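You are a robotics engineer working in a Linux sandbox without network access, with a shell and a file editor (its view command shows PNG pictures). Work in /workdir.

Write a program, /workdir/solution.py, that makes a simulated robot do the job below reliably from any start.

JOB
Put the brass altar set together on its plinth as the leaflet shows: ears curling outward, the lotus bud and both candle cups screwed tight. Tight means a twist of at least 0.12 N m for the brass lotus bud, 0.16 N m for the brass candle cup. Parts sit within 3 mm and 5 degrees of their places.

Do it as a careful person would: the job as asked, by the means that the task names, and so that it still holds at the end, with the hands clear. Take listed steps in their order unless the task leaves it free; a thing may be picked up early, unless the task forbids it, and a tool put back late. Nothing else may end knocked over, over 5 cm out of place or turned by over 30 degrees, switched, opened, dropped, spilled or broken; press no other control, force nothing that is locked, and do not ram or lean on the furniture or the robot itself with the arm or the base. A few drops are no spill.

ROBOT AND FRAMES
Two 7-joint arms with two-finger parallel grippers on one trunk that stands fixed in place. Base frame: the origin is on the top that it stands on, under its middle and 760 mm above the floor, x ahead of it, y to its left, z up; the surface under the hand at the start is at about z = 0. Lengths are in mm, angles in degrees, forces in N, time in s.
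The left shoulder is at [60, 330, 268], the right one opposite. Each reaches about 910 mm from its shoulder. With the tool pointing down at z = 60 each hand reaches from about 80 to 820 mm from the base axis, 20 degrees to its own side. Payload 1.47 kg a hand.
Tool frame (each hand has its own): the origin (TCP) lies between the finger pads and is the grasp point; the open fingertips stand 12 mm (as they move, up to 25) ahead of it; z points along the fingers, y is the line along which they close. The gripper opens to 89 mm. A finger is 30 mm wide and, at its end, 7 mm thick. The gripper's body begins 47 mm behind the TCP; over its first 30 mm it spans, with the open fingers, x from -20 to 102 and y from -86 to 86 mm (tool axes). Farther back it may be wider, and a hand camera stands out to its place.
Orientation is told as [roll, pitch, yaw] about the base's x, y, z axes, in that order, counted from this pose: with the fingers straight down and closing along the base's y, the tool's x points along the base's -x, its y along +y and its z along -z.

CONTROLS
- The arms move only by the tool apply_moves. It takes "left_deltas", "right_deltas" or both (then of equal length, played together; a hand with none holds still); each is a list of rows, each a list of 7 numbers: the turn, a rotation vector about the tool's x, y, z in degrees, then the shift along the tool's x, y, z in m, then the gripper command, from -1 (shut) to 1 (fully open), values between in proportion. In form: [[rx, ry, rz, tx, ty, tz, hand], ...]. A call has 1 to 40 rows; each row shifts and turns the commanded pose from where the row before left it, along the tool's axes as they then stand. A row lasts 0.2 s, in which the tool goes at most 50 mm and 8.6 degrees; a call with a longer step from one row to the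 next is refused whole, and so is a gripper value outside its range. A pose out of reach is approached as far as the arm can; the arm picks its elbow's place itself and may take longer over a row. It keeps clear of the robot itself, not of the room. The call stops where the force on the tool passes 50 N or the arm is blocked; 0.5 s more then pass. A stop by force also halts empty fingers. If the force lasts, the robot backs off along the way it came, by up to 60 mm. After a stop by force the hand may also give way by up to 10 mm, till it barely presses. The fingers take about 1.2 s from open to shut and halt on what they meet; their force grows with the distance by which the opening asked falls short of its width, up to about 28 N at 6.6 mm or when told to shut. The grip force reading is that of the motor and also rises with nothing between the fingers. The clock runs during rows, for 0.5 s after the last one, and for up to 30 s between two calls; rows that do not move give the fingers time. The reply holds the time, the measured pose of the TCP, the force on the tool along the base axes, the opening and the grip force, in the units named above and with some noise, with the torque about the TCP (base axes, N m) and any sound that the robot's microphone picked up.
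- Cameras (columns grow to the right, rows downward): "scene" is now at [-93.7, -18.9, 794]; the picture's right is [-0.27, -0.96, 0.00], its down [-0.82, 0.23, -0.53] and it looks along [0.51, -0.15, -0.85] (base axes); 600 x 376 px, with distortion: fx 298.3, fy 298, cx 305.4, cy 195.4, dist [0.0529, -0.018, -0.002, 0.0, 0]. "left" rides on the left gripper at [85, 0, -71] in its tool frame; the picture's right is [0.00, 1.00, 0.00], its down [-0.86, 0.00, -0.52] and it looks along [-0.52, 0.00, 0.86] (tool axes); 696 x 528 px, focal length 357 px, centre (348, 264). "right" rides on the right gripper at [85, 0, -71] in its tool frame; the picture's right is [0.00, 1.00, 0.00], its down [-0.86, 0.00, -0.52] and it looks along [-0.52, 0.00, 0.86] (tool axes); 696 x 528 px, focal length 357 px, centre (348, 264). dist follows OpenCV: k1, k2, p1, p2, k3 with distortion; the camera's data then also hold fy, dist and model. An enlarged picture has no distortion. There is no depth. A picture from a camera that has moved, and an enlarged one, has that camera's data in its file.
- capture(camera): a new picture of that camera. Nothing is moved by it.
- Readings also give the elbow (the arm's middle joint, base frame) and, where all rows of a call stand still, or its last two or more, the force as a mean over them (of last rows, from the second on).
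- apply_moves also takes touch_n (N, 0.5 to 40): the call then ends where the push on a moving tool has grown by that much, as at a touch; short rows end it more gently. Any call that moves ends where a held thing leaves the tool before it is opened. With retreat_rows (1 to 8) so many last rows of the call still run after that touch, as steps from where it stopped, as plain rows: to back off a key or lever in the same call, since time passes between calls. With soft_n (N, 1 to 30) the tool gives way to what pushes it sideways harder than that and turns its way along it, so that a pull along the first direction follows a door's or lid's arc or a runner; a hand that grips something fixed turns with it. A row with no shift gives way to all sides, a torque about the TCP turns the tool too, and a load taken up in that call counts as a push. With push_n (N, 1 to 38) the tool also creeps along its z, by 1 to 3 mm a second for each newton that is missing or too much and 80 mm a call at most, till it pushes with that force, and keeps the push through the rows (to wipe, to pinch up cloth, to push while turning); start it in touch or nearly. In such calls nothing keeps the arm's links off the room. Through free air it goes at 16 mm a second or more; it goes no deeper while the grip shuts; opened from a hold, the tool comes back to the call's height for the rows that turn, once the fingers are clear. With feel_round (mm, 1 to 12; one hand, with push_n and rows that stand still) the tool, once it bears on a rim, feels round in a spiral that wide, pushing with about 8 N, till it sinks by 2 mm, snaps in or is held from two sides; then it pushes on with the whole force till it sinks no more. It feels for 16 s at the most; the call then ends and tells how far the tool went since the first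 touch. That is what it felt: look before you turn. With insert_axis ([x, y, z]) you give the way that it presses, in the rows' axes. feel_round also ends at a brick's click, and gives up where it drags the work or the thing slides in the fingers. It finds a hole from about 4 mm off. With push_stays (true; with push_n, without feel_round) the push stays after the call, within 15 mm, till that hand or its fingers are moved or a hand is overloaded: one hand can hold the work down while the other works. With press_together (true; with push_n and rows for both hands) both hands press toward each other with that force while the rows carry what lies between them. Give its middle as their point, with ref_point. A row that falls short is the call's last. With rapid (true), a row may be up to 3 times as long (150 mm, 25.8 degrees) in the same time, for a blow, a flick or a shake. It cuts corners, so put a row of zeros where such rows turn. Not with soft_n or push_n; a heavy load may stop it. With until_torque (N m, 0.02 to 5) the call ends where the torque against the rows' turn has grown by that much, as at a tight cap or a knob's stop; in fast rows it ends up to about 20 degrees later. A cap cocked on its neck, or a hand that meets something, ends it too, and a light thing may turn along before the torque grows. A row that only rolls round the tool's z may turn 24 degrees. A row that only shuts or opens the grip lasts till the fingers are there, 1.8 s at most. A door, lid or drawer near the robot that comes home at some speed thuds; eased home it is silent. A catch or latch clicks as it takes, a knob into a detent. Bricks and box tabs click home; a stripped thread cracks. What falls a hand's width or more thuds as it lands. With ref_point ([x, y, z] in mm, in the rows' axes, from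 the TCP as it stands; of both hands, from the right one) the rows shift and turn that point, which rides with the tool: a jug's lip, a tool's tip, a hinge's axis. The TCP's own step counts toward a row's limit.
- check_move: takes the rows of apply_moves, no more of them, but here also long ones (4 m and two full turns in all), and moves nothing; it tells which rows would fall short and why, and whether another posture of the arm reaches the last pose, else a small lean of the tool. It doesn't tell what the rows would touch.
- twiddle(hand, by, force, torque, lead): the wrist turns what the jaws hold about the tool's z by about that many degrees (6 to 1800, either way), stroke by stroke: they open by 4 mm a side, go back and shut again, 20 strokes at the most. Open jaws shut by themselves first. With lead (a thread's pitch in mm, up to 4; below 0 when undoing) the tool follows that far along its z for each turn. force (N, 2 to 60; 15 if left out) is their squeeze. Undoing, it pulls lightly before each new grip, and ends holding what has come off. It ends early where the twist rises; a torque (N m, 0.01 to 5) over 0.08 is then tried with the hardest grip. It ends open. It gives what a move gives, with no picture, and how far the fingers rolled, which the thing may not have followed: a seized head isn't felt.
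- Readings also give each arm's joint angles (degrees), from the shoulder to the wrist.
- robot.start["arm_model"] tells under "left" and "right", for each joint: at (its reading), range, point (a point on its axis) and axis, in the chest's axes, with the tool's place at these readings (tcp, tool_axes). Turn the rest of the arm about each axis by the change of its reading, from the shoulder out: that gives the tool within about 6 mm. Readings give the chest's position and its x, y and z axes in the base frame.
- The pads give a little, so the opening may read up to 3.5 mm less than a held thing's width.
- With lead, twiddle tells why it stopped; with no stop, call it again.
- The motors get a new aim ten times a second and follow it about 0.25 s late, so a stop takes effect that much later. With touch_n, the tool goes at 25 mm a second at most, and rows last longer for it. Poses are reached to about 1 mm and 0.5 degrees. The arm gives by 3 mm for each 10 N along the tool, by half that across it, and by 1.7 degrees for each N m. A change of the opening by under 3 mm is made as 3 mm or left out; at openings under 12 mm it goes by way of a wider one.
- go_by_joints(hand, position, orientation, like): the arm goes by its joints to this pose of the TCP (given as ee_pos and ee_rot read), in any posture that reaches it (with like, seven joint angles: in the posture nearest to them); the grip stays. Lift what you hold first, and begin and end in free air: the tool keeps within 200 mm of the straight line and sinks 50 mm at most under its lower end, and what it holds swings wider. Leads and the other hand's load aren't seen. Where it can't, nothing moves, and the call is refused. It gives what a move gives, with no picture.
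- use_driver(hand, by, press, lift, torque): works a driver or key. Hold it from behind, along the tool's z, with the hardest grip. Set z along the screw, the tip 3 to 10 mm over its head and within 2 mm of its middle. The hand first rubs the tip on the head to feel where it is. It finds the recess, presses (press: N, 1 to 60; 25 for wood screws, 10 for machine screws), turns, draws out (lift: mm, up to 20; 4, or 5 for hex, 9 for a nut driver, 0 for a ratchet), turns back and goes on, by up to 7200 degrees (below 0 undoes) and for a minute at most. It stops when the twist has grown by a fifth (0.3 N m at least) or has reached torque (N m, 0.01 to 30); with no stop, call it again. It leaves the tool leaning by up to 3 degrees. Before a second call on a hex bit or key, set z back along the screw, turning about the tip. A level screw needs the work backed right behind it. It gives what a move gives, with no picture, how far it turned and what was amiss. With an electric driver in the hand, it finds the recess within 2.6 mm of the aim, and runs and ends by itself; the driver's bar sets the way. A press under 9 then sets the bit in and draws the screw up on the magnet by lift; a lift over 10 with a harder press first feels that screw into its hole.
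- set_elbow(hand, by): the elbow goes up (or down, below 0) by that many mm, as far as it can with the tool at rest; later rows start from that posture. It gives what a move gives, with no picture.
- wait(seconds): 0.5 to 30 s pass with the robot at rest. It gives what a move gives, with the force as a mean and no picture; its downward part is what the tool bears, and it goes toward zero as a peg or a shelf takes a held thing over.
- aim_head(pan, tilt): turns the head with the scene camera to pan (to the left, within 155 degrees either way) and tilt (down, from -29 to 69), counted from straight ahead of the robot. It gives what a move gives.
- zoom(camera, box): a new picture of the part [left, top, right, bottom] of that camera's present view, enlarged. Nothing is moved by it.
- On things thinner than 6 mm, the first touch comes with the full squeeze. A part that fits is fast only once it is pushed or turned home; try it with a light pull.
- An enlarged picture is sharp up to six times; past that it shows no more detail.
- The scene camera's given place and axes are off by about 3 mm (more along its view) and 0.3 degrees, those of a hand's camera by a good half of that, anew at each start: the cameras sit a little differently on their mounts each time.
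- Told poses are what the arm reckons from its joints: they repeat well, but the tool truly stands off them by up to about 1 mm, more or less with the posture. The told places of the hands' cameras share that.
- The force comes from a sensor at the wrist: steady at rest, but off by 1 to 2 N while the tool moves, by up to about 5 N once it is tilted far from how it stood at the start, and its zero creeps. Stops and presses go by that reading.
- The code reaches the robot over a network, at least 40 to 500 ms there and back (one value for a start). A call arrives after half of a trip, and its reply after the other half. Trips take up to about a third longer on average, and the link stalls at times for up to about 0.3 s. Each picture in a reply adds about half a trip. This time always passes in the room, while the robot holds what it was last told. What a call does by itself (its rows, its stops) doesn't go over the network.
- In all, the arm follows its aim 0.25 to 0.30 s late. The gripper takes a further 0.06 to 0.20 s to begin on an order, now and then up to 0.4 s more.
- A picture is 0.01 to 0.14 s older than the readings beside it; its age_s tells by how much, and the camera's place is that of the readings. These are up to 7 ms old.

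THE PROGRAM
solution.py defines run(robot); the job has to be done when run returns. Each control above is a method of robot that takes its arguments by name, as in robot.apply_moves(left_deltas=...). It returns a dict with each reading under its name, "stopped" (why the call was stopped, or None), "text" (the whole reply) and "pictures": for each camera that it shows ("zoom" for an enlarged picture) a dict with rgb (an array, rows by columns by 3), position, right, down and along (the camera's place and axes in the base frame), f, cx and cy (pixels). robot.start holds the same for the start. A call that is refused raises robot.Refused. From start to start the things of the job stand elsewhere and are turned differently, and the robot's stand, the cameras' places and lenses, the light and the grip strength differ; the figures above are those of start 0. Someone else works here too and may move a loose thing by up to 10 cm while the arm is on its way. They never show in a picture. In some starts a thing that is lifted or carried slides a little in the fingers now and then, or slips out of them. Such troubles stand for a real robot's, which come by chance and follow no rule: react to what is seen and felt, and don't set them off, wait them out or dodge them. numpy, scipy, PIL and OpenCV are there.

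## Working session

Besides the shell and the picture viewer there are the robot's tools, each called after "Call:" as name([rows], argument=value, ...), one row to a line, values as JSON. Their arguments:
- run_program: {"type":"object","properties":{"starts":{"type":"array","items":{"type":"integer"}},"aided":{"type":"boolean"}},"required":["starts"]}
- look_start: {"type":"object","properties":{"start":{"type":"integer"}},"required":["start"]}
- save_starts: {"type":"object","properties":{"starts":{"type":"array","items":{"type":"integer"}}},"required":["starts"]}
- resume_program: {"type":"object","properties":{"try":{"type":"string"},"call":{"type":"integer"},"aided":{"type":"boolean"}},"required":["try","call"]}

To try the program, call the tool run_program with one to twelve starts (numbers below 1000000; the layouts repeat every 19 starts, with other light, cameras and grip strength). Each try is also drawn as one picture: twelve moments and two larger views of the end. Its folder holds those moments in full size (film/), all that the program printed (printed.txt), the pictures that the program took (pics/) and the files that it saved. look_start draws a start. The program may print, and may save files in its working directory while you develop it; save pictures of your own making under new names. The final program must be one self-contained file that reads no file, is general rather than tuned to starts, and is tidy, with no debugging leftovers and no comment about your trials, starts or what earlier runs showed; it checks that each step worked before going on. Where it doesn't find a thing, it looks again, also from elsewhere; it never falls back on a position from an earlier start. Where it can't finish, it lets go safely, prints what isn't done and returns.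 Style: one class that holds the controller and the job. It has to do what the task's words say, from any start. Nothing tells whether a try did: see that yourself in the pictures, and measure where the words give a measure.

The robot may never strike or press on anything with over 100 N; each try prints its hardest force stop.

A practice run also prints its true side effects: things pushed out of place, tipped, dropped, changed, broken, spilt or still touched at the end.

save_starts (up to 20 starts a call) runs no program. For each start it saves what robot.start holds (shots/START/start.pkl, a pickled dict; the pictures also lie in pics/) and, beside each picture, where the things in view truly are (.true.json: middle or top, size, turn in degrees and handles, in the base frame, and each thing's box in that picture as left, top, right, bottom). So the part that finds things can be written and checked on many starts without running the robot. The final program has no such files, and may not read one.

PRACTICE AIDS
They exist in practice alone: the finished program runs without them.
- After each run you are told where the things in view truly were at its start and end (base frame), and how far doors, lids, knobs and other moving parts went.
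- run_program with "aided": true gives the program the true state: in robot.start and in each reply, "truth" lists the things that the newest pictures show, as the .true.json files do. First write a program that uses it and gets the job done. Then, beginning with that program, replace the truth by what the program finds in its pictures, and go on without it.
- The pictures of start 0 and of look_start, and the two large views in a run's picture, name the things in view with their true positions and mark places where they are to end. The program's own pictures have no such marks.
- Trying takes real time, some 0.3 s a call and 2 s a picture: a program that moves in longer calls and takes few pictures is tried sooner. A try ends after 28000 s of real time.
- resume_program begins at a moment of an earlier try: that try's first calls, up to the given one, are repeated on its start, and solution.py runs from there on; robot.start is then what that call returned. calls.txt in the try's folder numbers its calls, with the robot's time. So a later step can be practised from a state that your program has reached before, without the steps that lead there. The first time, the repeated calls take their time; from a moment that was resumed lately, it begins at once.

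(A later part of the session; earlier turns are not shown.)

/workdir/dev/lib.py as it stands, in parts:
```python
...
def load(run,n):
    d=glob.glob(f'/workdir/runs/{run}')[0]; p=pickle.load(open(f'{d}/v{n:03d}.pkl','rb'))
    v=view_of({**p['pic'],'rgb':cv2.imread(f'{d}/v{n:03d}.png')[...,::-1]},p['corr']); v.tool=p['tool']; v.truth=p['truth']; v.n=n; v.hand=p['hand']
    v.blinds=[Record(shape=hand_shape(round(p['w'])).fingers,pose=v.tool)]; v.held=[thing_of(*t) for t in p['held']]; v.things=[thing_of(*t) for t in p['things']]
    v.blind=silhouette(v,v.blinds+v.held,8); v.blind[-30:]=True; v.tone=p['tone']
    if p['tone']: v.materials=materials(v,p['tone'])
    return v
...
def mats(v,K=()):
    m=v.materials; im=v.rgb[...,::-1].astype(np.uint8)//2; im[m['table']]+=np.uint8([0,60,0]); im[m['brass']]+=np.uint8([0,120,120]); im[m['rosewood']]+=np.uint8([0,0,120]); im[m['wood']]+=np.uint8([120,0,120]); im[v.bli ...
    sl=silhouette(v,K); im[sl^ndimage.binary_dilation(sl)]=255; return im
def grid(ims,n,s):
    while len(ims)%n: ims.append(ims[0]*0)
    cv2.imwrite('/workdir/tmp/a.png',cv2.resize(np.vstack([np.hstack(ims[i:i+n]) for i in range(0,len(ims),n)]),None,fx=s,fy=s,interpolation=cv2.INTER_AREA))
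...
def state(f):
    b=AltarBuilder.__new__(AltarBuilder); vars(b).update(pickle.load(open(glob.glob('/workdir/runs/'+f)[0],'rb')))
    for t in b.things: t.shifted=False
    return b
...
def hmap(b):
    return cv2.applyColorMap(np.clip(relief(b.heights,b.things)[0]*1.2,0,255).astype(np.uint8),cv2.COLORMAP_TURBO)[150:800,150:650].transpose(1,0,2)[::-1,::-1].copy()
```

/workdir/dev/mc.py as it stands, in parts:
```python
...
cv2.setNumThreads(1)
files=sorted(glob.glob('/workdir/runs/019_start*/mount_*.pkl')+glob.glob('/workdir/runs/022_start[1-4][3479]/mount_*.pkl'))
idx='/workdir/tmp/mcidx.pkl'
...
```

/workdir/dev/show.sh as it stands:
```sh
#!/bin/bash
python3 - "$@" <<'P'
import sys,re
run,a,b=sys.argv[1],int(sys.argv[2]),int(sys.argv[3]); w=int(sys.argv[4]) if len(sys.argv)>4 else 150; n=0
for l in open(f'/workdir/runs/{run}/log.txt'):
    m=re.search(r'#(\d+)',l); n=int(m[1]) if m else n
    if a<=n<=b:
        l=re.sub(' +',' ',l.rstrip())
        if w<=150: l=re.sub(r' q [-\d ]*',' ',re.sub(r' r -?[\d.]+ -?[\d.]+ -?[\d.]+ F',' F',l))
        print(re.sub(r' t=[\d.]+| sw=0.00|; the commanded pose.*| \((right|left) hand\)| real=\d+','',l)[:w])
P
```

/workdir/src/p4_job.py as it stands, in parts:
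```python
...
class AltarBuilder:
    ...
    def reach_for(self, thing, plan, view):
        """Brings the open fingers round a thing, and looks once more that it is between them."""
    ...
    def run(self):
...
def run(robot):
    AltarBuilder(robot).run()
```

Call:
run_program(starts=[38,41,42,46,47,48,53,54], aided=true)

```text
start 38: the program ran to its end; ended at 2223 s after 1189 calls; force stops 0; side effects: none; picture: runs/023_start38/film.png
truly, at the start (base frame, mm): rosewood plinth middle [400.0, -109.0, 16.0], turned -43.0 degrees; brass censer middle [223.0, -115.0, 47.0], turned 137.0 degrees; brass ear middle [202.0, 104.0, 44.0], turned -60.0 degrees; brass ear middle [235.0, 48.0, 44.0], turned -60.0 degrees; censer lid middle [511.0, -354.0, 23.0], turned 173.0 degrees; brass candlestick middle [199.0, -425.0, 62.0], turned 145.0 degrees; brass drip pan middle [323.0, -274.0, 8.0], turned 128.0 degrees; brass candlestick middle [395.0, -435.0, 62.0], turned 143.0 degrees; brass drip pan middle [621.0, -409.0, 8.0], turned -21.0 degrees; brass lotus bud middle [411.0, -250.0, 13.0], turned 116.0 degrees; brass candle cup middle [302.0, -445.0, 13.0], turned -12.0 degrees; brass candle cup middle [535.0, -472.0, 13.0], turned 45.0 degrees; altar set leaflet middle [552.0, 87.0, 133.0], turned -42.0 degrees; slotted block middle [217.0, 79.0, 11.0], turned -60.0 degrees; blue plug middle [624.0, -513.0, 7.0], turned -43.0 degrees; yellow plug middle [653.0, -540.0, 7.0], turned -43.0 degrees
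truly, at the end (base frame, mm): rosewood plinth middle [399.0, -107.0, 16.0], turned -43.0 degrees; brass censer middle [400.0, -107.0, 72.0], turned 136.0 degrees; brass ear middle [449.0, -154.0, 113.0], turned -44.0 degrees; brass ear middle [351.0, -60.0, 113.0], turned 137.0 degrees; censer lid middle [400.0, -107.0, 134.0], turned -30.0 degrees; brass candlestick middle [487.0, -188.0, 87.0], turned -160.0 degrees; brass drip pan middle [487.0, -188.0, 137.0], turned -113.0 degrees; brass candlestick middle [311.0, -24.0, 87.0], turned -129.0 degrees; brass drip pan middle [311.0, -24.0, 137.0], turned 52.0 degrees; brass lotus bud middle [400.0, -107.0, 165.0], turned -115.0 degrees; brass candle cup middle [311.0, -24.0, 155.0], turned -179.0 degrees; brass candle cup middle [487.0, -188.0, 155.0], turned 116.0 degrees
Trouble: the ear slipped out of the fingers.
Trouble: the ear does not go into its seat.
Trouble: the pan slipped out of the fingers.
Trouble: the lid slipped out of the fingers.
Trouble: the bud slipped out of the fingers.
Not done: lid.
real 2407 sim 2222.9 looks 235

start 41: the program ran to its end; ended at 1165 s after 579 calls; force stops 0; side effects: al censer on the floor; picture: runs/023_start41/film.png
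truly, at the start (base frame, mm): rosewood plinth middle [305.0, -165.0, 16.0], turned -48.0 degrees; brass censer middle [193.0, -211.0, 47.0], turned -50.0 degrees; brass ear middle [117.0, 48.0, 44.0], turned -61.0 degrees; brass ear middle [149.0, -9.0, 44.0], turned -61.0 degrees; censer lid middle [88.0, -95.0, 23.0], turned 115.0 degrees; brass drip pan middle [430.0, -385.0, 8.0], turned -53.0 degrees; brass drip pan middle [469.0, -486.0, 8.0], turned 31.0 degrees; brass lotus bud middle [253.0, -431.0, 13.0], turned 36.0 degrees; brass candle cup middle [317.0, -318.0, 13.0], turned -154.0 degrees; brass candle cup middle [417.0, -566.0, 13.0], turned -55.0 degrees; altar set leaflet middle [439.0, -15.0, 133.0], turned -43.0 degrees; blue plug middle [491.0, -589.0, 7.0], turned -48.0 degrees; yellow plug middle [518.0, -618.0, 7.0], turned -48.0 degrees; green plug middle [544.0, -648.0, 7.0], turned -48.0 degrees; slotted block middle [131.0, 23.0, 11.0], turned -61.0 degrees; left party speaker middle [710.0, -507.0, 87.0], turned -48.0 degrees
truly, at the end (base frame, mm): rosewood plinth middle [305.0, -165.0, 16.0], turned -48.0 degrees; brass censer middle [-208.0, -801.0, -720.0], turned -114.0 degrees; brass ear middle [117.0, 48.0, 44.0], turned -61.0 degrees; brass ear middle [149.0, -9.0, 44.0], turned -61.0 degrees; censer lid middle [88.0, -95.0, 23.0], turned 115.0 degrees; brass candlestick middle [386.0, -254.0, 87.0], turned 159.0 degrees; brass drip pan middle [430.0, -385.0, 8.0], turned -53.0 degrees; brass candlestick middle [225.0, -75.0, 87.0], turned 176.0 degrees; brass drip pan middle [469.0, -486.0, 8.0], turned 31.0 degrees; brass lotus bud middle [253.0, -431.0, 13.0], turned 36.0 degrees; brass candle cup middle [317.0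, -318.0, 13.0], turned -154.0 degrees; brass candle cup middle [417.0, -566.0, 13.0], turned -55.0 degrees
Trouble: the candlestick slipped out of the fingers.
Trouble: the candlestick slipped out of the fingers.
Trouble: the candlestick slipped out of the fingers.
Trouble: the candlestick slipped out of the fingers.
Trouble: the censer slipped out of the fingers.
Trouble: the censer slipped out of the fingers.
Trouble: no censer is in sight.
Trouble: no censer is in sight.
Trouble: no censer is in sight.
Trouble: no censer is in sight.
Not done: censer, first ear, second ear, lid, bud, first pan, second pan, first cup, second cup.
real 1108 sim 1165.1 looks 166

start 42: the program ran to its end; ended at 771 s after 379 calls; force stops 0; side effects: al stick0 is still touched; picture: runs/023_start42/film.png
truly, at the start (base frame, mm): rosewood plinth middle [371.0, -68.0, 16.0], turned -50.0 degrees; brass censer middle [269.0, -131.0, 47.0], turned -43.0 degrees; brass ear middle [199.0, 183.0, 44.0], turned -50.0 degrees; brass ear middle [240.0, 133.0, 44.0], turned -50.0 degrees; censer lid middle [198.0, -268.0, 23.0], turned -145.0 degrees; brass candlestick middle [174.0, 66.0, 62.0], turned 39.0 degrees; brass drip pan middle [358.0, -294.0, 8.0], turned 156.0 degrees; brass candlestick middle [238.0, -359.0, 62.0], turned 169.0 degrees; brass drip pan middle [420.0, -380.0, 8.0], turned -144.0 degrees; brass lotus bud middle [467.0, -306.0, 13.0], turned -38.0 degrees; brass candle cup middle [261.0, -461.0, 13.0], turned 107.0 degrees; brass candle cup middle [573.0, -405.0, 13.0], turned -61.0 degrees; altar set leaflet middle [510.0, 134.0, 133.0], turned -69.0 degrees; slotted block middle [217.0, 161.0, 11.0], turned -50.0 degrees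; blue plug middle [539.0, -499.0, 7.0], turned -50.0 degrees; yellow plug middle [564.0, -530.0, 7.0], turned -50.0 degrees
truly, at the end (base frame, mm): rosewood plinth middle [371.0, -68.0, 16.0], turned -50.0 degrees; brass censer middle [269.0, -131.0, 47.0], turned -43.0 degrees; brass ear middle [199.0, 183.0, 44.0], turned -50.0 degrees; brass ear middle [240.0, 133.0, 44.0], turned -50.0 degrees; censer lid middle [198.0, -268.0, 23.0], turned -145.0 degrees; brass candlestick middle [27.0, 66.0, 44.0], turned 96.0 degrees; brass drip pan middle [358.0, -294.0, 8.0], turned 156.0 degrees; brass candlestick middle [448.0, -161.0, 87.0], turned 164.0 degrees; brass drip pan middle [420.0, -380.0, 8.0], turned -144.0 degrees; brass lotus bud middle [467.0, -306.0, 13.0], turned -38.0 degrees; brass candle cup middle [261.0, -461.0, 13.0], turned 107.0 degrees; brass candle cup middle [573.0, -405.0, 13.0], turned -61.0 degrees
Trouble: the candlestick slipped out of the fingers.
Trouble: no candlestick is in sight.
Trouble: no candlestick is in sight.
Trouble: no candlestick is in sight.
Trouble: no candlestick is in sight.
Trouble: no candlestick is in sight.
Trouble: no candlestick is in sight.
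Trouble: no candlestick is in sight.
Trouble: no candlestick is in sight.
Trouble: no candlestick is in sight.
Not done: second candlestick, censer, first ear, second ear, lid, bud, first pan, second pan, first cup, second cup.
real 876 sim 771.2 looks 132

start 46: the program ran to its end; ended at 1639 s after 790 calls; force stops 0; side effects: none; picture: runs/023_start46/film.png
truly, at the start (base frame, mm): rosewood plinth middle [385.0, -112.0, 16.0], turned -51.0 degrees; brass censer middle [295.0, -211.0, 47.0], turned -53.0 degrees; brass ear middle [173.0, 84.0, 44.0], turned -72.0 degrees; brass ear middle [193.0, 22.0, 44.0], turned -72.0 degrees; censer lid middle [200.0, -316.0, 23.0], turned 38.0 degrees; brass candlestick middle [423.0, -335.0, 62.0], turned -12.0 degrees; brass drip pan middle [513.0, -301.0, 8.0], turned -51.0 degrees; brass candlestick middle [324.0, -379.0, 62.0], turned 9.0 degrees; brass drip pan middle [520.0, -398.0, 8.0], turned -46.0 degrees; brass candle cup middle [265.0, -301.0, 13.0], turned -147.0 degrees; brass candle cup middle [400.0, -441.0, 13.0], turned 3.0 degrees; blue plug middle [545.0, -546.0, 7.0], turned -51.0 degrees; altar set leaflet middle [532.0, 13.0, 133.0], turned -52.0 degrees; yellow plug middle [570.0, -577.0, 7.0], turned -51.0 degrees; green plug middle [595.0, -608.0, 7.0], turned -51.0 degrees; left party speaker middle [769.0, -477.0, 87.0], turned -51.0 degrees
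truly, at the end (base frame, mm): rosewood plinth middle [385.0, -112.0, 16.0], turned -51.0 degrees; brass censer middle [385.0, -112.0, 72.0], turned -51.0 degrees; brass ear middle [363.0, -690.0, 3.0], turned 103.0 degrees; brass ear middle [343.0, -59.0, 113.0], turned 129.0 degrees; censer lid middle [200.0, -316.0, 23.0], turned 38.0 degrees; brass candlestick middle [460.0, -206.0, 87.0], turned -19.0 degrees; brass drip pan middle [513.0, -301.0, 8.0], turned -51.0 degrees; brass candlestick middle [311.0, -18.0, 87.0], turned 3.0 degrees; brass drip pan middle [520.0, -398.0, 8.0], turned -46.0 degrees; brass lotus bud middle [201.0, -445.0, 13.0], turned 40.0 degrees; brass candle cup middle [262.0, -303.0, 13.0], turned -147.0 degrees; brass candle cup middle [621.0, -329.0, 13.0], turned -18.0 degrees
Trouble: the ear slipped out of the fingers.
Trouble: the ear cannot be gripped where it lies.
Trouble: the ear cannot be gripped where it lies.
Trouble: the ear cannot be gripped where it lies.
Trouble: the ear cannot be gripped where it lies.
Trouble: the ear cannot be gripped where it lies.
Trouble: the ear cannot be gripped where it lies.
Trouble: the ear cannot be gripped where it lies.
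Trouble: the ear cannot be gripped where it lies.
Trouble: the ear cannot be gripped where it lies.
Not done: second ear, lid, bud, first pan, second pan, first cup, second cup.
real 1503 sim 1638.9 looks 209

start 47: the program ran to its end; ended at 2098 s after 1070 calls; force stops 0; side effects: none; picture: runs/023_start47/film.png
truly, at the start (base frame, mm): rosewood plinth middle [392.0, -89.0, 16.0], turned -49.0 degrees; brass censer middle [310.0, -189.0, 47.0], turned -47.0 degrees; brass ear middle [223.0, 134.0, 44.0], turned -58.0 degrees; brass ear middle [257.0, 79.0, 44.0], turned -58.0 degrees; censer lid middle [206.0, -329.0, 23.0], turned 72.0 degrees; brass candlestick middle [431.0, -303.0, 62.0], turned -49.0 degrees; brass drip pan middle [526.0, -270.0, 8.0], turned -50.0 degrees; brass candlestick middle [336.0, -372.0, 62.0], turned -172.0 degrees; brass drip pan middle [557.0, -397.0, 8.0], turned 92.0 degrees; brass lotus bud middle [150.0, -18.0, 13.0], turned 80.0 degrees; brass candle cup middle [299.0, -460.0, 13.0], turned 141.0 degrees; brass candle cup middle [463.0, -375.0, 13.0], turned -76.0 degrees; altar set leaflet middle [518.0, 62.0, 133.0], turned -54.0 degrees; slotted block middle [238.0, 110.0, 11.0], turned -58.0 degrees; blue plug middle [565.0, -514.0, 7.0], turned -50.0 degrees
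truly, at the end (base frame, mm): rosewood plinth middle [392.0, -89.0, 16.0], turned -49.0 degrees; brass censer middle [392.0, -90.0, 72.0], turned -49.0 degrees; brass ear middle [436.0, -141.0, 113.0], turned -49.0 degrees; brass ear middle [348.0, -38.0, 113.0], turned 131.0 degrees; censer lid middle [290.0, -504.0, 18.0], turned -76.0 degrees; brass candlestick middle [314.0, 2.0, 87.0], turned -18.0 degrees; brass drip pan middle [526.0, -270.0, 8.0], turned -50.0 degrees; brass candlestick middle [471.0, -181.0, 87.0], turned 112.0 degrees; brass drip pan middle [557.0, -397.0, 8.0], turned 92.0 degrees; brass lotus bud middle [226.0, -92.0, 12.0], turned -151.0 degrees; brass candle cup middle [397.0, -614.0, 13.0], turned 141.0 degrees; brass candle cup middle [464.0, -378.0, 13.0], turned -77.0 degrees
Trouble: the candlestick slipped out of the fingers.
Trouble: the ear slipped out of the fingers.
Trouble: the ear does not stay where it can be taken.
Trouble: the ear does not stay where it can be taken.
Trouble: the ear cannot be gripped where it lies.
Trouble: the ear cannot be gripped where it lies.
Trouble: the ear cannot be gripped where it lies.
Trouble: the ear cannot be gripped where it lies.
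Trouble: the ear cannot be gripped where it lies.
Trouble: the lid slipped out of the fingers.
Not done: lid, bud, first pan, second pan, first cup, second cup.
real 1956 sim 2097.6 looks 256

start 48: the program ran to its end; ended at 1582 s after 869 calls; force stops 0; side effects: none; picture: runs/023_start48/film.png
truly, at the start (base frame, mm): rosewood plinth middle [370.0, -159.0, 16.0], turned -39.0 degrees; brass censer middle [289.0, -262.0, 47.0], turned -44.0 degrees; brass ear middle [142.0, 42.0, 44.0], turned -36.0 degrees; brass ear middle [195.0, 4.0, 44.0], turned -36.0 degrees; brass candlestick middle [492.0, -396.0, 62.0], turned 11.0 degrees; brass drip pan middle [536.0, -317.0, 8.0], turned -39.0 degrees; brass candlestick middle [364.0, -376.0, 62.0], turned 10.0 degrees; brass drip pan middle [581.0, -463.0, 8.0], turned -108.0 degrees; brass lotus bud middle [156.0, -129.0, 13.0], turned -65.0 degrees; brass candle cup middle [526.0, -538.0, 13.0], turned -76.0 degrees; altar set leaflet middle [462.0, 41.0, 133.0], turned -31.0 degrees; blue plug middle [619.0, -549.0, 7.0], turned -39.0 degrees; yellow plug middle [650.0, -574.0, 7.0], turned -39.0 degrees; green plug middle [681.0, -599.0, 7.0], turned -39.0 degrees; left party speaker middle [823.0, -434.0, 87.0], turned -39.0 degrees
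truly, at the end (base frame, mm): rosewood plinth middle [371.0, -159.0, 16.0], turned -39.0 degrees; brass censer middle [372.0, -158.0, 72.0], turned -39.0 degrees; brass ear middle [425.0, -201.0, 113.0], turned -39.0 degrees; brass ear middle [320.0, -116.0, 113.0], turned 141.0 degrees; censer lid middle [372.0, -159.0, 134.0], turned 93.0 degrees; brass candlestick middle [464.0, -233.0, 87.0], turned 104.0 degrees; brass drip pan middle [464.0, -233.0, 137.0], turned 69.0 degrees; brass candlestick middle [277.0, -82.0, 87.0], turned 76.0 degrees; brass drip pan middle [277.0, -82.0, 137.0], turned 166.0 degrees; brass lotus bud middle [372.0, -159.0, 165.0], turned -43.0 degrees; brass candle cup middle [277.0, -82.0, 155.0], turned -153.0 degrees; brass candle cup middle [464.0, -233.0, 155.0], turned 132.0 degrees
Trouble: the candlestick slipped out of the fingers.
Trouble: the ear slipped out of the fingers.
Trouble: the ear cannot be gripped where it lies.
Trouble: the ear cannot be gripped where it lies.
Trouble: the pan slipped out of the fingers.
The altar set is put together.
real 1786 sim 1582.1 looks 167

start 53: the program ran to its end; ended at 1099 s after 519 calls; force stops 0; side effects: none; picture: runs/023_start53/film.png
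truly, at the start (base frame, mm): rosewood plinth middle [328.0, -140.0, 16.0], turned -43.0 degrees; brass censer middle [167.0, -166.0, 47.0], turned 139.0 degrees; brass ear middle [116.0, 68.0, 44.0], turned -29.0 degrees; brass ear middle [173.0, 37.0, 44.0], turned -29.0 degrees; brass candlestick middle [344.0, -315.0, 62.0], turned 13.0 degrees; brass drip pan middle [447.0, -370.0, 8.0], turned 122.0 degrees; brass candlestick middle [289.0, -385.0, 62.0], turned 140.0 degrees; brass drip pan middle [550.0, -395.0, 8.0], turned -63.0 degrees; brass lotus bud middle [332.0, -480.0, 13.0], turned 164.0 degrees; brass candle cup middle [233.0, -322.0, 13.0], turned 146.0 degrees; brass candle cup middle [600.0, -485.0, 13.0], turned -79.0 degrees; altar set leaflet middle [469.0, 39.0, 133.0], turned -35.0 degrees; slotted block middle [141.0, 54.0, 11.0], turned -29.0 degrees; blue plug middle [548.0, -547.0, 7.0], turned -43.0 degrees; yellow plug middle [577.0, -574.0, 7.0], turned -43.0 degrees
truly, at the end (base frame, mm): rosewood plinth middle [328.0, -140.0, 16.0], turned -43.0 degrees; brass censer middle [329.0, -140.0, 72.0], turned -43.0 degrees; brass ear middle [244.0, 16.0, 3.0], turned -97.0 degrees; brass ear middle [279.0, -94.0, 113.0], turned 137.0 degrees; censer lid middle [199.0, -467.0, 23.0], turned -56.0 degrees; brass candlestick middle [416.0, -223.0, 87.0], turned 15.0 degrees; brass drip pan middle [442.0, -366.0, 8.0], turned 131.0 degrees; brass candlestick middle [240.0, -58.0, 87.0], turned 142.0 degrees; brass drip pan middle [512.0, -507.0, 8.0], turned -64.0 degrees; brass lotus bud middle [332.0, -480.0, 13.0], turned 164.0 degrees; brass candle cup middle [230.0, -320.0, 13.0], turned 146.0 degrees; brass candle cup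 middle [600.0, -485.0, 13.0], turned -79.0 degrees
Trouble: the censer slipped out of the fingers.
Trouble: it found no way there; nothing moved.
Trouble: the censer slipped out of the fingers.
Trouble: the ear slipped out of the fingers.
Trouble: the ear cannot be gripped where it lies.
Trouble: the ear cannot be gripped where it lies.
Trouble: the ear cannot be gripped where it lies.
Trouble: the ear cannot be gripped where it lies.
Trouble: the ear cannot be gripped where it lies.
Trouble: the ear cannot be gripped where it lies.
Not done: second ear, lid, bud, first pan, second pan, first cup, second cup.
real 1079 sim 1099.0 looks 158

start 54: the program ran to its end; ended at 2323 s after 1025 calls; force stops 0; side effects: al stick1 was dropped, not set down; al lid was dropped, not set down; picture: runs/023_start54/film.png
truly, at the start (base frame, mm): rosewood plinth middle [345.0, -177.0, 16.0], turned -43.0 degrees; brass censer middle [261.0, -269.0, 47.0], turned -43.0 degrees; brass ear middle [147.0, 44.0, 44.0], turned -54.0 degrees; brass ear middle [185.0, -8.0, 44.0], turned -54.0 degrees; brass candlestick middle [345.0, -354.0, 62.0], turned -46.0 degrees; brass drip pan middle [456.0, -381.0, 8.0], turned -45.0 degrees; brass candlestick middle [300.0, -461.0, 62.0], turned 71.0 degrees; brass drip pan middle [538.0, -463.0, 8.0], turned -69.0 degrees; brass lotus bud middle [155.0, -219.0, 13.0], turned 155.0 degrees; brass candle cup middle [394.0, -424.0, 13.0], turned -35.0 degrees; brass candle cup middle [447.0, -510.0, 13.0], turned -8.0 degrees; altar set leaflet middle [461.0, 49.0, 133.0], turned -33.0 degrees; blue plug middle [579.0, -564.0, 7.0], turned -41.0 degrees; yellow plug middle [609.0, -591.0, 7.0], turned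 -41.0 degrees; green plug middle [639.0, -617.0, 7.0], turned -41.0 degrees; slotted block middle [164.0, 21.0, 11.0], turned -54.0 degrees
truly, at the end (base frame, mm): rosewood plinth middle [346.0, -177.0, 16.0], turned -44.0 degrees; brass censer middle [346.0, -177.0, 72.0], turned 135.0 degrees; brass ear middle [299.0, -128.0, 113.0], turned 135.0 degrees; brass ear middle [394.0, -225.0, 113.0], turned -45.0 degrees; censer lid middle [345.0, -176.0, 134.0], turned 6.0 degrees; brass candlestick middle [433.0, -258.0, 87.0], turned 23.0 degrees; brass drip pan middle [259.0, -92.0, 137.0], turned 12.0 degrees; brass candlestick middle [259.0, -93.0, 87.0], turned -7.0 degrees; brass drip pan middle [433.0, -259.0, 137.0], turned 78.0 degrees; brass lotus bud middle [345.0, -176.0, 165.0], turned 99.0 degrees; brass candle cup middle [433.0, -258.0, 155.0], turned 78.0 degrees; brass candle cup middle [259.0, -93.0, 155.0], turned 23.0 degrees
Trouble: the candlestick slipped out of the fingers.
Trouble: the candlestick slipped out of the fingers.
Trouble: the candlestick slipped out of the fingers.
Trouble: the censer slipped out of the fingers.
Trouble: the censer cannot be made out.
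Trouble: the ear slipped out of the fingers.
Trouble: the lid slipped out of the fingers.
Trouble: the bud did not meet the table.
The altar set is put together.
real 2406 sim 2322.9 looks 213
```

```bash
cd /workdir && cat > dev/brief.sh <<'E'
#!/bin/bash
# key events between two calls
./dev/show.sh $1 $2 $3 170 | awk '/#[0-9]+/{match($0,/#[0-9]+/); n=substr($0,RSTART,RLENGTH)} /plan \(|identify|!! mount|SLID|MOVED|HELD|>search|>survey|>pick|>insert|feel_round|reach_for.*m=0.[0-4]|REFUSED/{print n, $0}' | sed 's/np.float64//g; s/array//g; s/\.0\([],]\)/\1/g; s/brass //' | cut -c1-${4:-125}
E
chmod +x dev/brief.sh; for s in 46 47 53; do echo == $s; n=$(./dev/brief.sh 023_start$s 0 9999 | grep "INJECT ear" | head -1 | cut -d' ' -f1 | tr -d '#'); ./dev/brief.sh 023_start$s $n 9999 | head -26; done
```

```text
== 46
#138  SLID INJECT ear [140.2 -17.1 154.4]
#139  MOVED ear [139, -18, 135] [183, -149, 8] yaw -73.0 33.0 tilt 91
#140  MOVED ear [183, -149, 8] [184, -149, 3] yaw 33.0 31.0 tilt 90
#140  !! mount the ear slipped out of the fingers
#142 >survey 1
#172  plan ((6.3), 'right', 'lean', 0, 0, 'goal', ([349.09, -68.42, 73.89]), [[70, 2, 0, 147, -0, 31, -38], [43, -7, -0, 142,
#177 >pick ear
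#179 >insert first ear
#195  identify ear -> ear [50] m=0.91 n=147 tilt=92 mid [ 182.7 -149.22 2.98] was [ 182. -150. 3.]
#195  plan ((22.4), 'right', 'lean', 24, 24, 'goal', ([ 405.48, -526.15, 3.71]), [[58, -12, 15, 168, -22, 42, -30], [-33, 12,
#204 >pick ear
#216  identify ear -> ear [53] m=0.93 n=141 tilt=91 mid [ 396.15 -565.71 3.22] was [ 395.85 -565.27 2.98]
#218  identify cup -> cup [54] m=0.98 n=181 tilt=84 mid [ 395.73 -441.48 13.08] was [ 396. -442. 13.36]
#218  plan ((7.0), 'right', 'lean', 0, 0, 'goal', ([ 626.81, -311.37, 10.85]), [[-21, 4, -0, 152, -0, 24, -111], [-2, 32, -0,
#226 >pick cup
#240  identify ear -> ear [57] m=0.92 n=140 tilt=91 mid [ 396.07 -565.39 3.48] was [ 396.15 -565.71 3.22]
#240  plan ((10.0), 'right', 'lean', 0, 0, 'goal', ([ 406.28, -526.35, 3.86]), [[-36, 10, -0, 144, -0, 26, -95], [-36, 10, -0
#249  identify ear -> ear [59] m=0.90 n=140 tilt=91 mid [ 396.73 -565.76 3.78] was [ 396.25 -565.41 3.66]
#249  !! mount the ear cannot be gripped where it lies
#250 >survey 2
#288  identify ear -> ear [74] m=0.85 n=137 tilt=91 mid [ 396.46 -565.58 2.59] was [ 396. -566. 3.]
#288  plan ((10.0), 'right', 'lean', 0, 0, 'goal', ([ 406.13, -526.31, 2.62]), [[-32, 10, -0, 144, -0, 26, 89], [-32, 10, -0,
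#296 >pick ear
#308  identify ear -> ear [77] m=0.83 n=126 tilt=93 mid [ 395.55 -564.1 2.37] was [ 395.85 -565.27 2.59]
#308  !! mount the ear cannot be gripped where it lies
#309 >survey 3
== 47
#199  SLID INJECT ear [130.7 79. 156.8]
#200  MOVED ear [135, 71, 140] [224, 67, 5] yaw -58.0 17.0 tilt 91
#201  !! mount the ear slipped out of the fingers
#203 >survey 2
#241  plan ((6.4), 'right', 'lean', 0, 0, 'goal', ([355.5 , -46.16, 73.98]), [[65, 14, 0, 131, -0, 36, -57], [44, -3, -0, 138
#246 >pick ear
#248 >insert first ear
#265  identify ear -> ear [71] m=0.92 n=63 tilt=90 mid [224.98 68.16 2.88] was [226. 68. 3.]
#265  plan ((164.8), 'right', 'lean', 0, 0, 'goal', ([ 385.3 , -455.22, 3.04]), [[68, 13, -0, 139, -0, 28, -34], [-27, 7, -0,
#271  identify ear -> ear [72] m=0.96 n=69 tilt=91 mid [224.66 67.03 2.66] was [224.98 68.16 2.88]
#273  identify bud -> bud [73] m=1.00 n=195 tilt=90 mid [150.01 -17.41 12.62] was [150. -18. 12.45]
#273  plan ((11.1), 'right', 'lean', 0, 0, 'goal', ([179.14, -46.37, 12.69]), [[74, -2, -0, 160, -0, 22, -6], [71, -1, -0, 15
#278 >pick bud
#290  identify ear -> ear [76] m=0.96 n=73 tilt=92 mid [224.49 67.34 2.61] was [224.66 67.03 2.66]
#290  plan ((138.0), 'right', 'lean', 24, 24, 'goal', ([ 310.39, -227.85, 3.12]), [[71, 11, 1, 145, 77, 12, -104], [16, -2, -
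#296  identify ear -> ear [77] m=0.93 n=82 tilt=92 mid [224.86 66.47 2.44] was [224.49 67.34 2.61]
#298  identify bud -> bud [78] m=0.99 n=178 tilt=90 mid [166.81 -31.03 12.4 ] was [169.45 -29.4 12.62]
#298  plan ((4.8), 'right', 'lean', 12, 12, 'goal', ([179.11, -46.39, 12.43]), [[69, 1, 4, 153, -15, 35, -33], [69, 1, 4, 153
#305 >pick bud
#317  identify ear -> ear [81] m=0.96 n=74 tilt=91 mid [224.42 67.1 2.5 ] was [224.86 66.47 2.44]
#317  plan ((129.6), 'right', 'lean', 36, 36, 'goal', ([ 299.86, -253.43, 2.85]), [[86, 11, -20, 147, 108, 24, 42], [9, 15, -
#327  identify ear -> ear [83] m=0.94 n=69 tilt=92 mid [224.6 67.37 3.17] was [224.8 67.52 3.31]
#329  identify bud -> bud [84] m=0.99 n=177 tilt=90 mid [169.73 -28.25 12.69] was [169.45 -29.4 12.4 ]
#329  plan ((4.7), 'right', 'lean', 12, 12, 'goal', ([179.04, -46.43, 12.8 ]), [[69, 2, 4, 153, -15, 35, -33], [69, 1, 4, 153
#336 >pick bud
#348  identify ear -> ear [87] m=0.97 n=86 tilt=93 mid [225.24 66.56 2.91] was [224.6 67.37 3.17]
== 53
#306  SLID INJECT ear [144.7 0.6 119.4]
#307  MOVED ear [149, -2, 102] [239, 20, 17] yaw -28.0 -92.0 tilt 93
#308  MOVED ear [239, 20, 17] [244, 16, 3] yaw -92.0 -97.0 tilt 90
#308  !! mount the ear slipped out of the fingers
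#310 >survey 4
#340  identify ear -> ear [93] m=0.90 n=148 tilt=89 mid [243.7 16.6 3.13] was [244. 16. 3.]
#340  !! mount the ear cannot be gripped where it lies
#341 >survey 5
#379  identify ear -> ear [108] m=0.75 n=150 tilt=90 mid [243.83 16.35 3.14] was [244. 14. 3.]
#379  !! mount the ear cannot be gripped where it lies
#381 >survey 6
#413  identify ear -> ear [120] m=0.76 n=152 tilt=91 mid [243.8 15.61 2.79] was [244. 14. 3.]
#413  !! mount the ear cannot be gripped where it lies
#414 >survey 7
#444  identify ear -> ear [131] m=0.87 n=151 tilt=91 mid [243.62 16.64 3.24] was [244. 16. 3.]
#444  !! mount the ear cannot be gripped where it lies
#445 >survey 8
#483  identify ear -> ear [146] m=0.79 n=158 tilt=92 mid [243.68 15.81 2.82] was [244. 14. 3.]
#483  !! mount the ear cannot be gripped where it lies
#484 >survey 9
#516  identify ear -> ear [158] m=0.87 n=164 tilt=91 mid [244. 16.57 3.4 ] was [244. 16. 3.]
#516  !! mount the ear cannot be gripped where it lies
```

```bash
cd /workdir && ./dev/show.sh 023_start47 266 270; ./dev/show.sh 023_start47 291 295;  ./dev/show.sh 023_start47 319 326; ./dev/show.sh 023_start46 242 248; cd dev; python3 - <<'E'
from lib import *
ims=[load('023_start47',71),load('023_start53',93)]
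ims=[np.clip(v.rgb[...,::-1]*1.2,0,255).astype(np.uint8) for v in ims]; h,w=ims[0].shape[:2]; ims=[cv2.resize(i,(640,480)) for i in ims]
for f in ('023_start47/mount_26?.pkl','023_start53/mount_33?.pkl'):
    b=state(f); ims.append(cv2.resize(hmap(b)[130:340,80:360],(640,480)))
grid(ims,2,.9)
E
```

```text
 #266 apply1 r p 226.0 67.9 82.2 F 0.5 -1.0 -0.7 Tz 0.0 w 26.0 g 0 
 #267 apply8 r p 215.0 60.5 78.5 F 0.6 -0.6 -0.4 Tz 0.0 w 26.0 g 0 
 #268 apply11 touch_n=5 r p 214.4 60.4 47.3 F -0.2 -1.0 0.3 Tz 0.02 w 26.0 g 0 STOP 9: touch
>examine ear
 #269 apply2 r p 215.0 60.4 78.3 F 0.5 -0.5 -0.8 Tz 0.01 w 26.0 g 0 
 #270 apply8 r p 225.2 68.6 83.1 F 0.6 -0.7 -0.5 Tz 0.02 w 26.0 g 0 
 #291 apply1 r p 224.3 66.7 81.4 F 0.5 -0.6 -0.6 Tz 0.0 w 25.5 g 0 
 #292 apply8 r p 213.7 68.6 83.7 F 0.7 -0.9 -0.4 Tz 0.02 w 25.5 g 0 
 #293 apply11 touch_n=5 r p 212.8 68.1 44.6 F 0.4 -0.9 -0.6 Tz 0.03 w 25.5 g 0 STOP 11: touch
>examine ear
 #294 apply2 r p 213.0 67.2 83.2 F 0.5 -0.6 -0.5 Tz 0.01 w 25.5 g 0 
 #295 apply10 r p 224.4 68.3 82.3 F 0.3 -0.9 -0.4 Tz 0.0 w 25.5 g 0 
 #319 apply3 r p 225.1 66.1 158.3 F 0.6 -1.1 -0.2 Tz -0.01 w 26.0 g 0 
 #320 apply23 r p 213.4 61.3 104.7 F 0.4 -1.3 -0.3 Tz 0.01 w 26.0 g 0 
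 #321 apply15 touch_n=5 r p 214.8 62.2 38.2 F -0.7 -1.9 1.4 Tz -0.05 w 26.0 g 0 
 look 82 #322 [block [242.0, 113.0, 11.0] y-56.0 t0]
 fit reach_for ear [82] m=0.84 n=102 d= [ 0.18 2.16 -0.46] [-0.02 0.02 1.14] at [205.87 104.93 2.4 ]
 fit reach_for ear [81, 82] m=0.65 n=177 d= [0.34 0.4 0.8 ] [-0.03 0.02 0.06] at [206.03 103.17 3.66]
 #323 apply2 touch_n=4 r p 214.8 62.4 38.2 F 0.3 -1.1 -0.2 Tz 0.0 w 26.0 g 0 STOP 2: touch
 #324 apply2 r p 214.7 62.6 39.2 F 0.3 -1.4 -0.1 Tz -0.01 w 26.0 g 0 
>examine ear
 #325 apply4 r p 214.8 61.9 157.6 F 0.1 -1.0 -0.1 Tz -0.02 w 26.0 g 0 
 #326 apply23 r p 224.9 67.7 82.6 F 0.5 -0.9 -0.6 Tz 0.01 w 26.0 g 0 
 #242 apply15 r p 384.5 -564.4 78.2 F -0.1 0.5 0.8 Tz -0.01 w 25.5 g 0 
 #243 apply11 touch_n=5 r p 383.5 -563.7 33.2 F -0.4 0.3 0.5 Tz -0.01 w 25.5 g 0 
 look 58 #244 [chair [289.0, -823.0, -276.0] y129.0 t0]
 fit reach_for ear [58] m=0.88 n=100 d= [0.04 0.03 0.05] [-0.06 0.03 0.34] at [ 406.54 -526.45 3.91]
 fit reach_for ear [57, 58] m=0.91 n=239 d= [0.07 0.01 0.16] [-0.03 0.02 0.16] at [ 406.57 -526.47 4.01]
 #245 apply2 touch_n=4 r p 384.0 -563.9 30.8 F -0.2 0.3 1.2 Tz -0.01 w 25.5 g 0 STOP 2: touch
 #246 apply2 r p 383.9 -563.8 31.8 F -0.2 0.3 0.5 Tz 0.0 w 25.5 g 0 
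>examine ear
 #247 apply3 r p 384.5 -563.9 79.2 F -0.5 0.9 0.7 Tz 0.0 w 25.5 g 0 
 #248 apply15 r p 396.0 -565.3 82.0 F -0.7 0.5 0.4 Tz -0.01 w 25.5 g 0 
```

View /workdir/tmp/a.png

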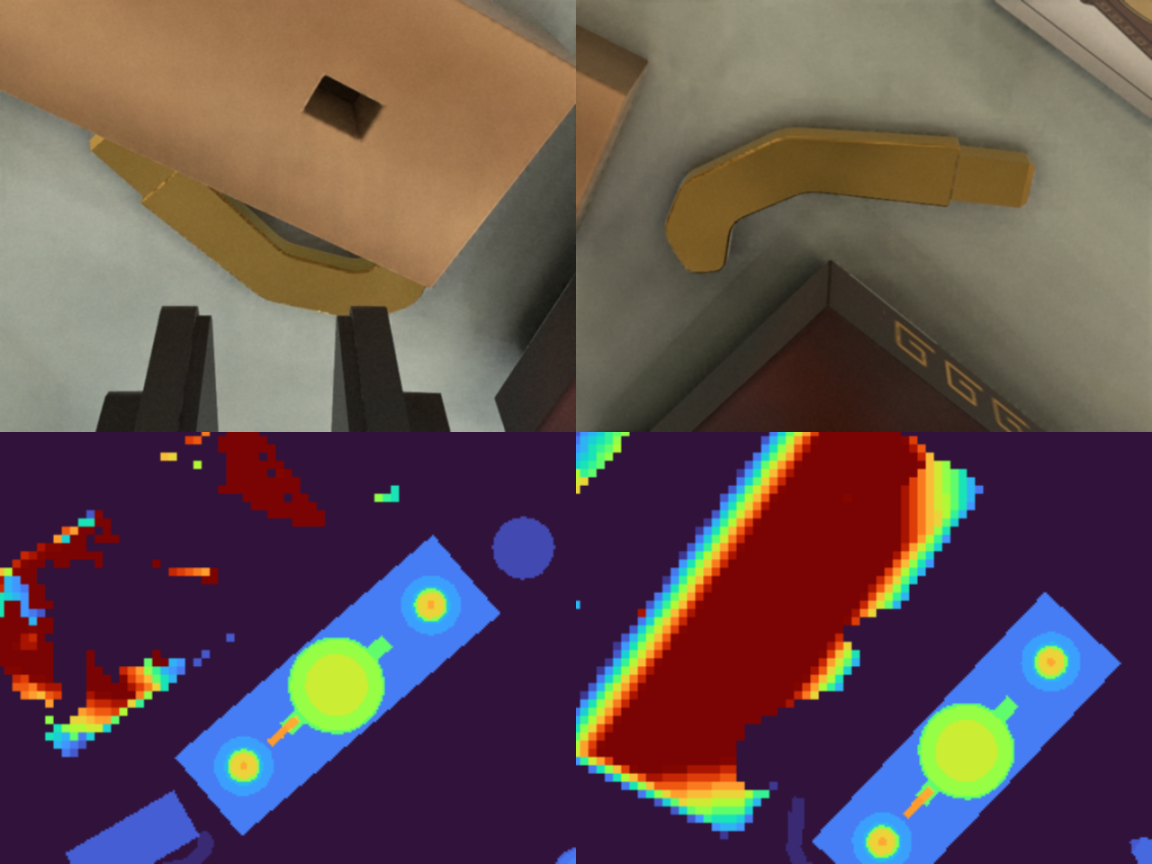

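```bash
cd /workdir/dev; cat > hm.py <<'E'
from lib import *
ims=[]
for d in sorted(sum((glob.glob('/workdir/runs/'+a) for a in sys.argv[1:]),[])):
    fs=sorted(glob.glob(d+'/mount_*.pkl'),key=lambda f:int(f.split('_')[-1][:-4]))
    if not fs: continue
    b=state(fs[0][14:]); im=hmap(b)[40:400,40:560].copy(); cv2.putText(im,d[-11:],(10,340),0,1.2,(255,255,255),2); ims.append(im)
grid(ims,6,.42)
E
python3 hm.py '019*' '022*' '023*'
```

```text
(no output)
```

View /workdir/tmp/a.png

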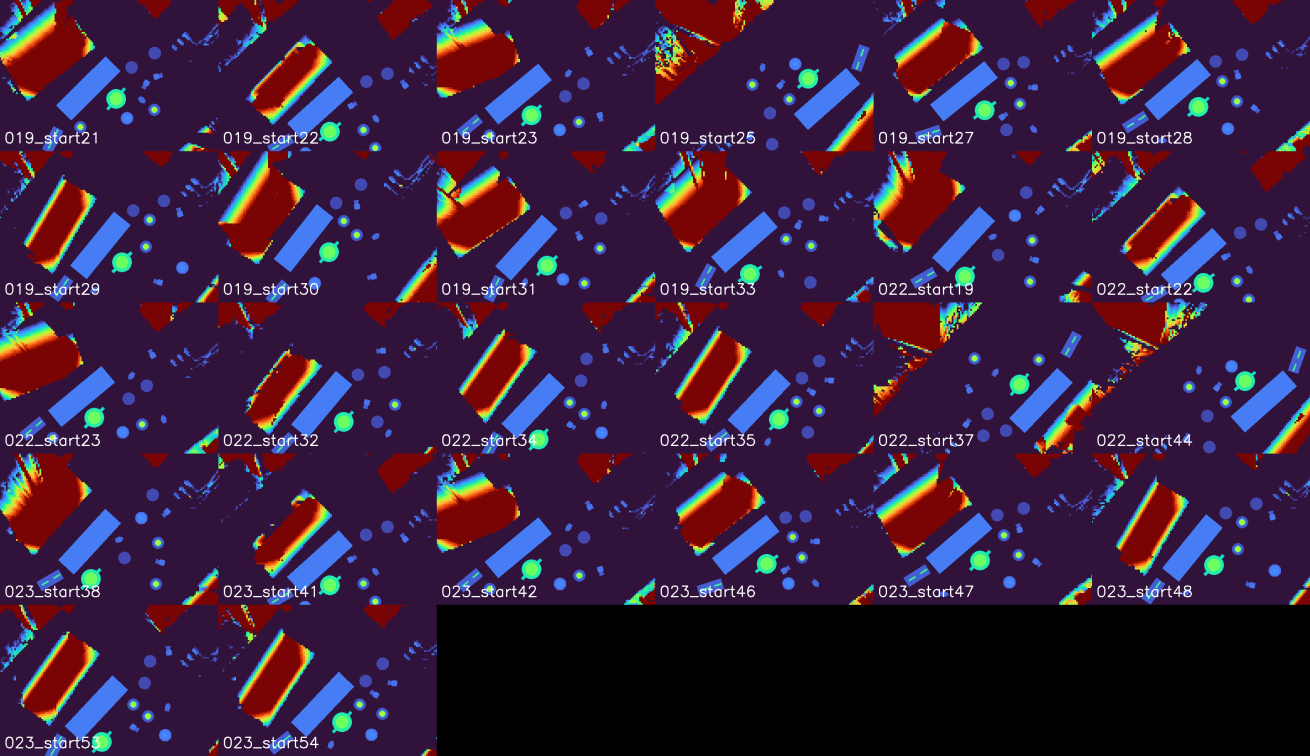

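```bash
cd /workdir/dev; ./show.sh 023_start47 203 236 | grep -E "look|things" | cut -c1-60 | tr '\n' ' '; python3 - <<'E'
from lib import *
import re,subprocess
ns=[int(x) for x in re.findall(r'look (\d+)',subprocess.run('./show.sh 023_start47 203 236',shell=True,capture_output=True,text=True).stdout)]
grid([mats(load('023_start47',n)) for n in ns],5,.37)
E
```

```text
 look 52 #209 [ear [225.0, 67.0, 3.0] y12.0 t90]  look 53 #211  look 54 #213  look 55 #215  look 56 #217  look 57 #221  look 58 #223  look 59 #225  look 60 #227  look 61 #229  look 62 #231  look 63 #233  look 64 #235 
```

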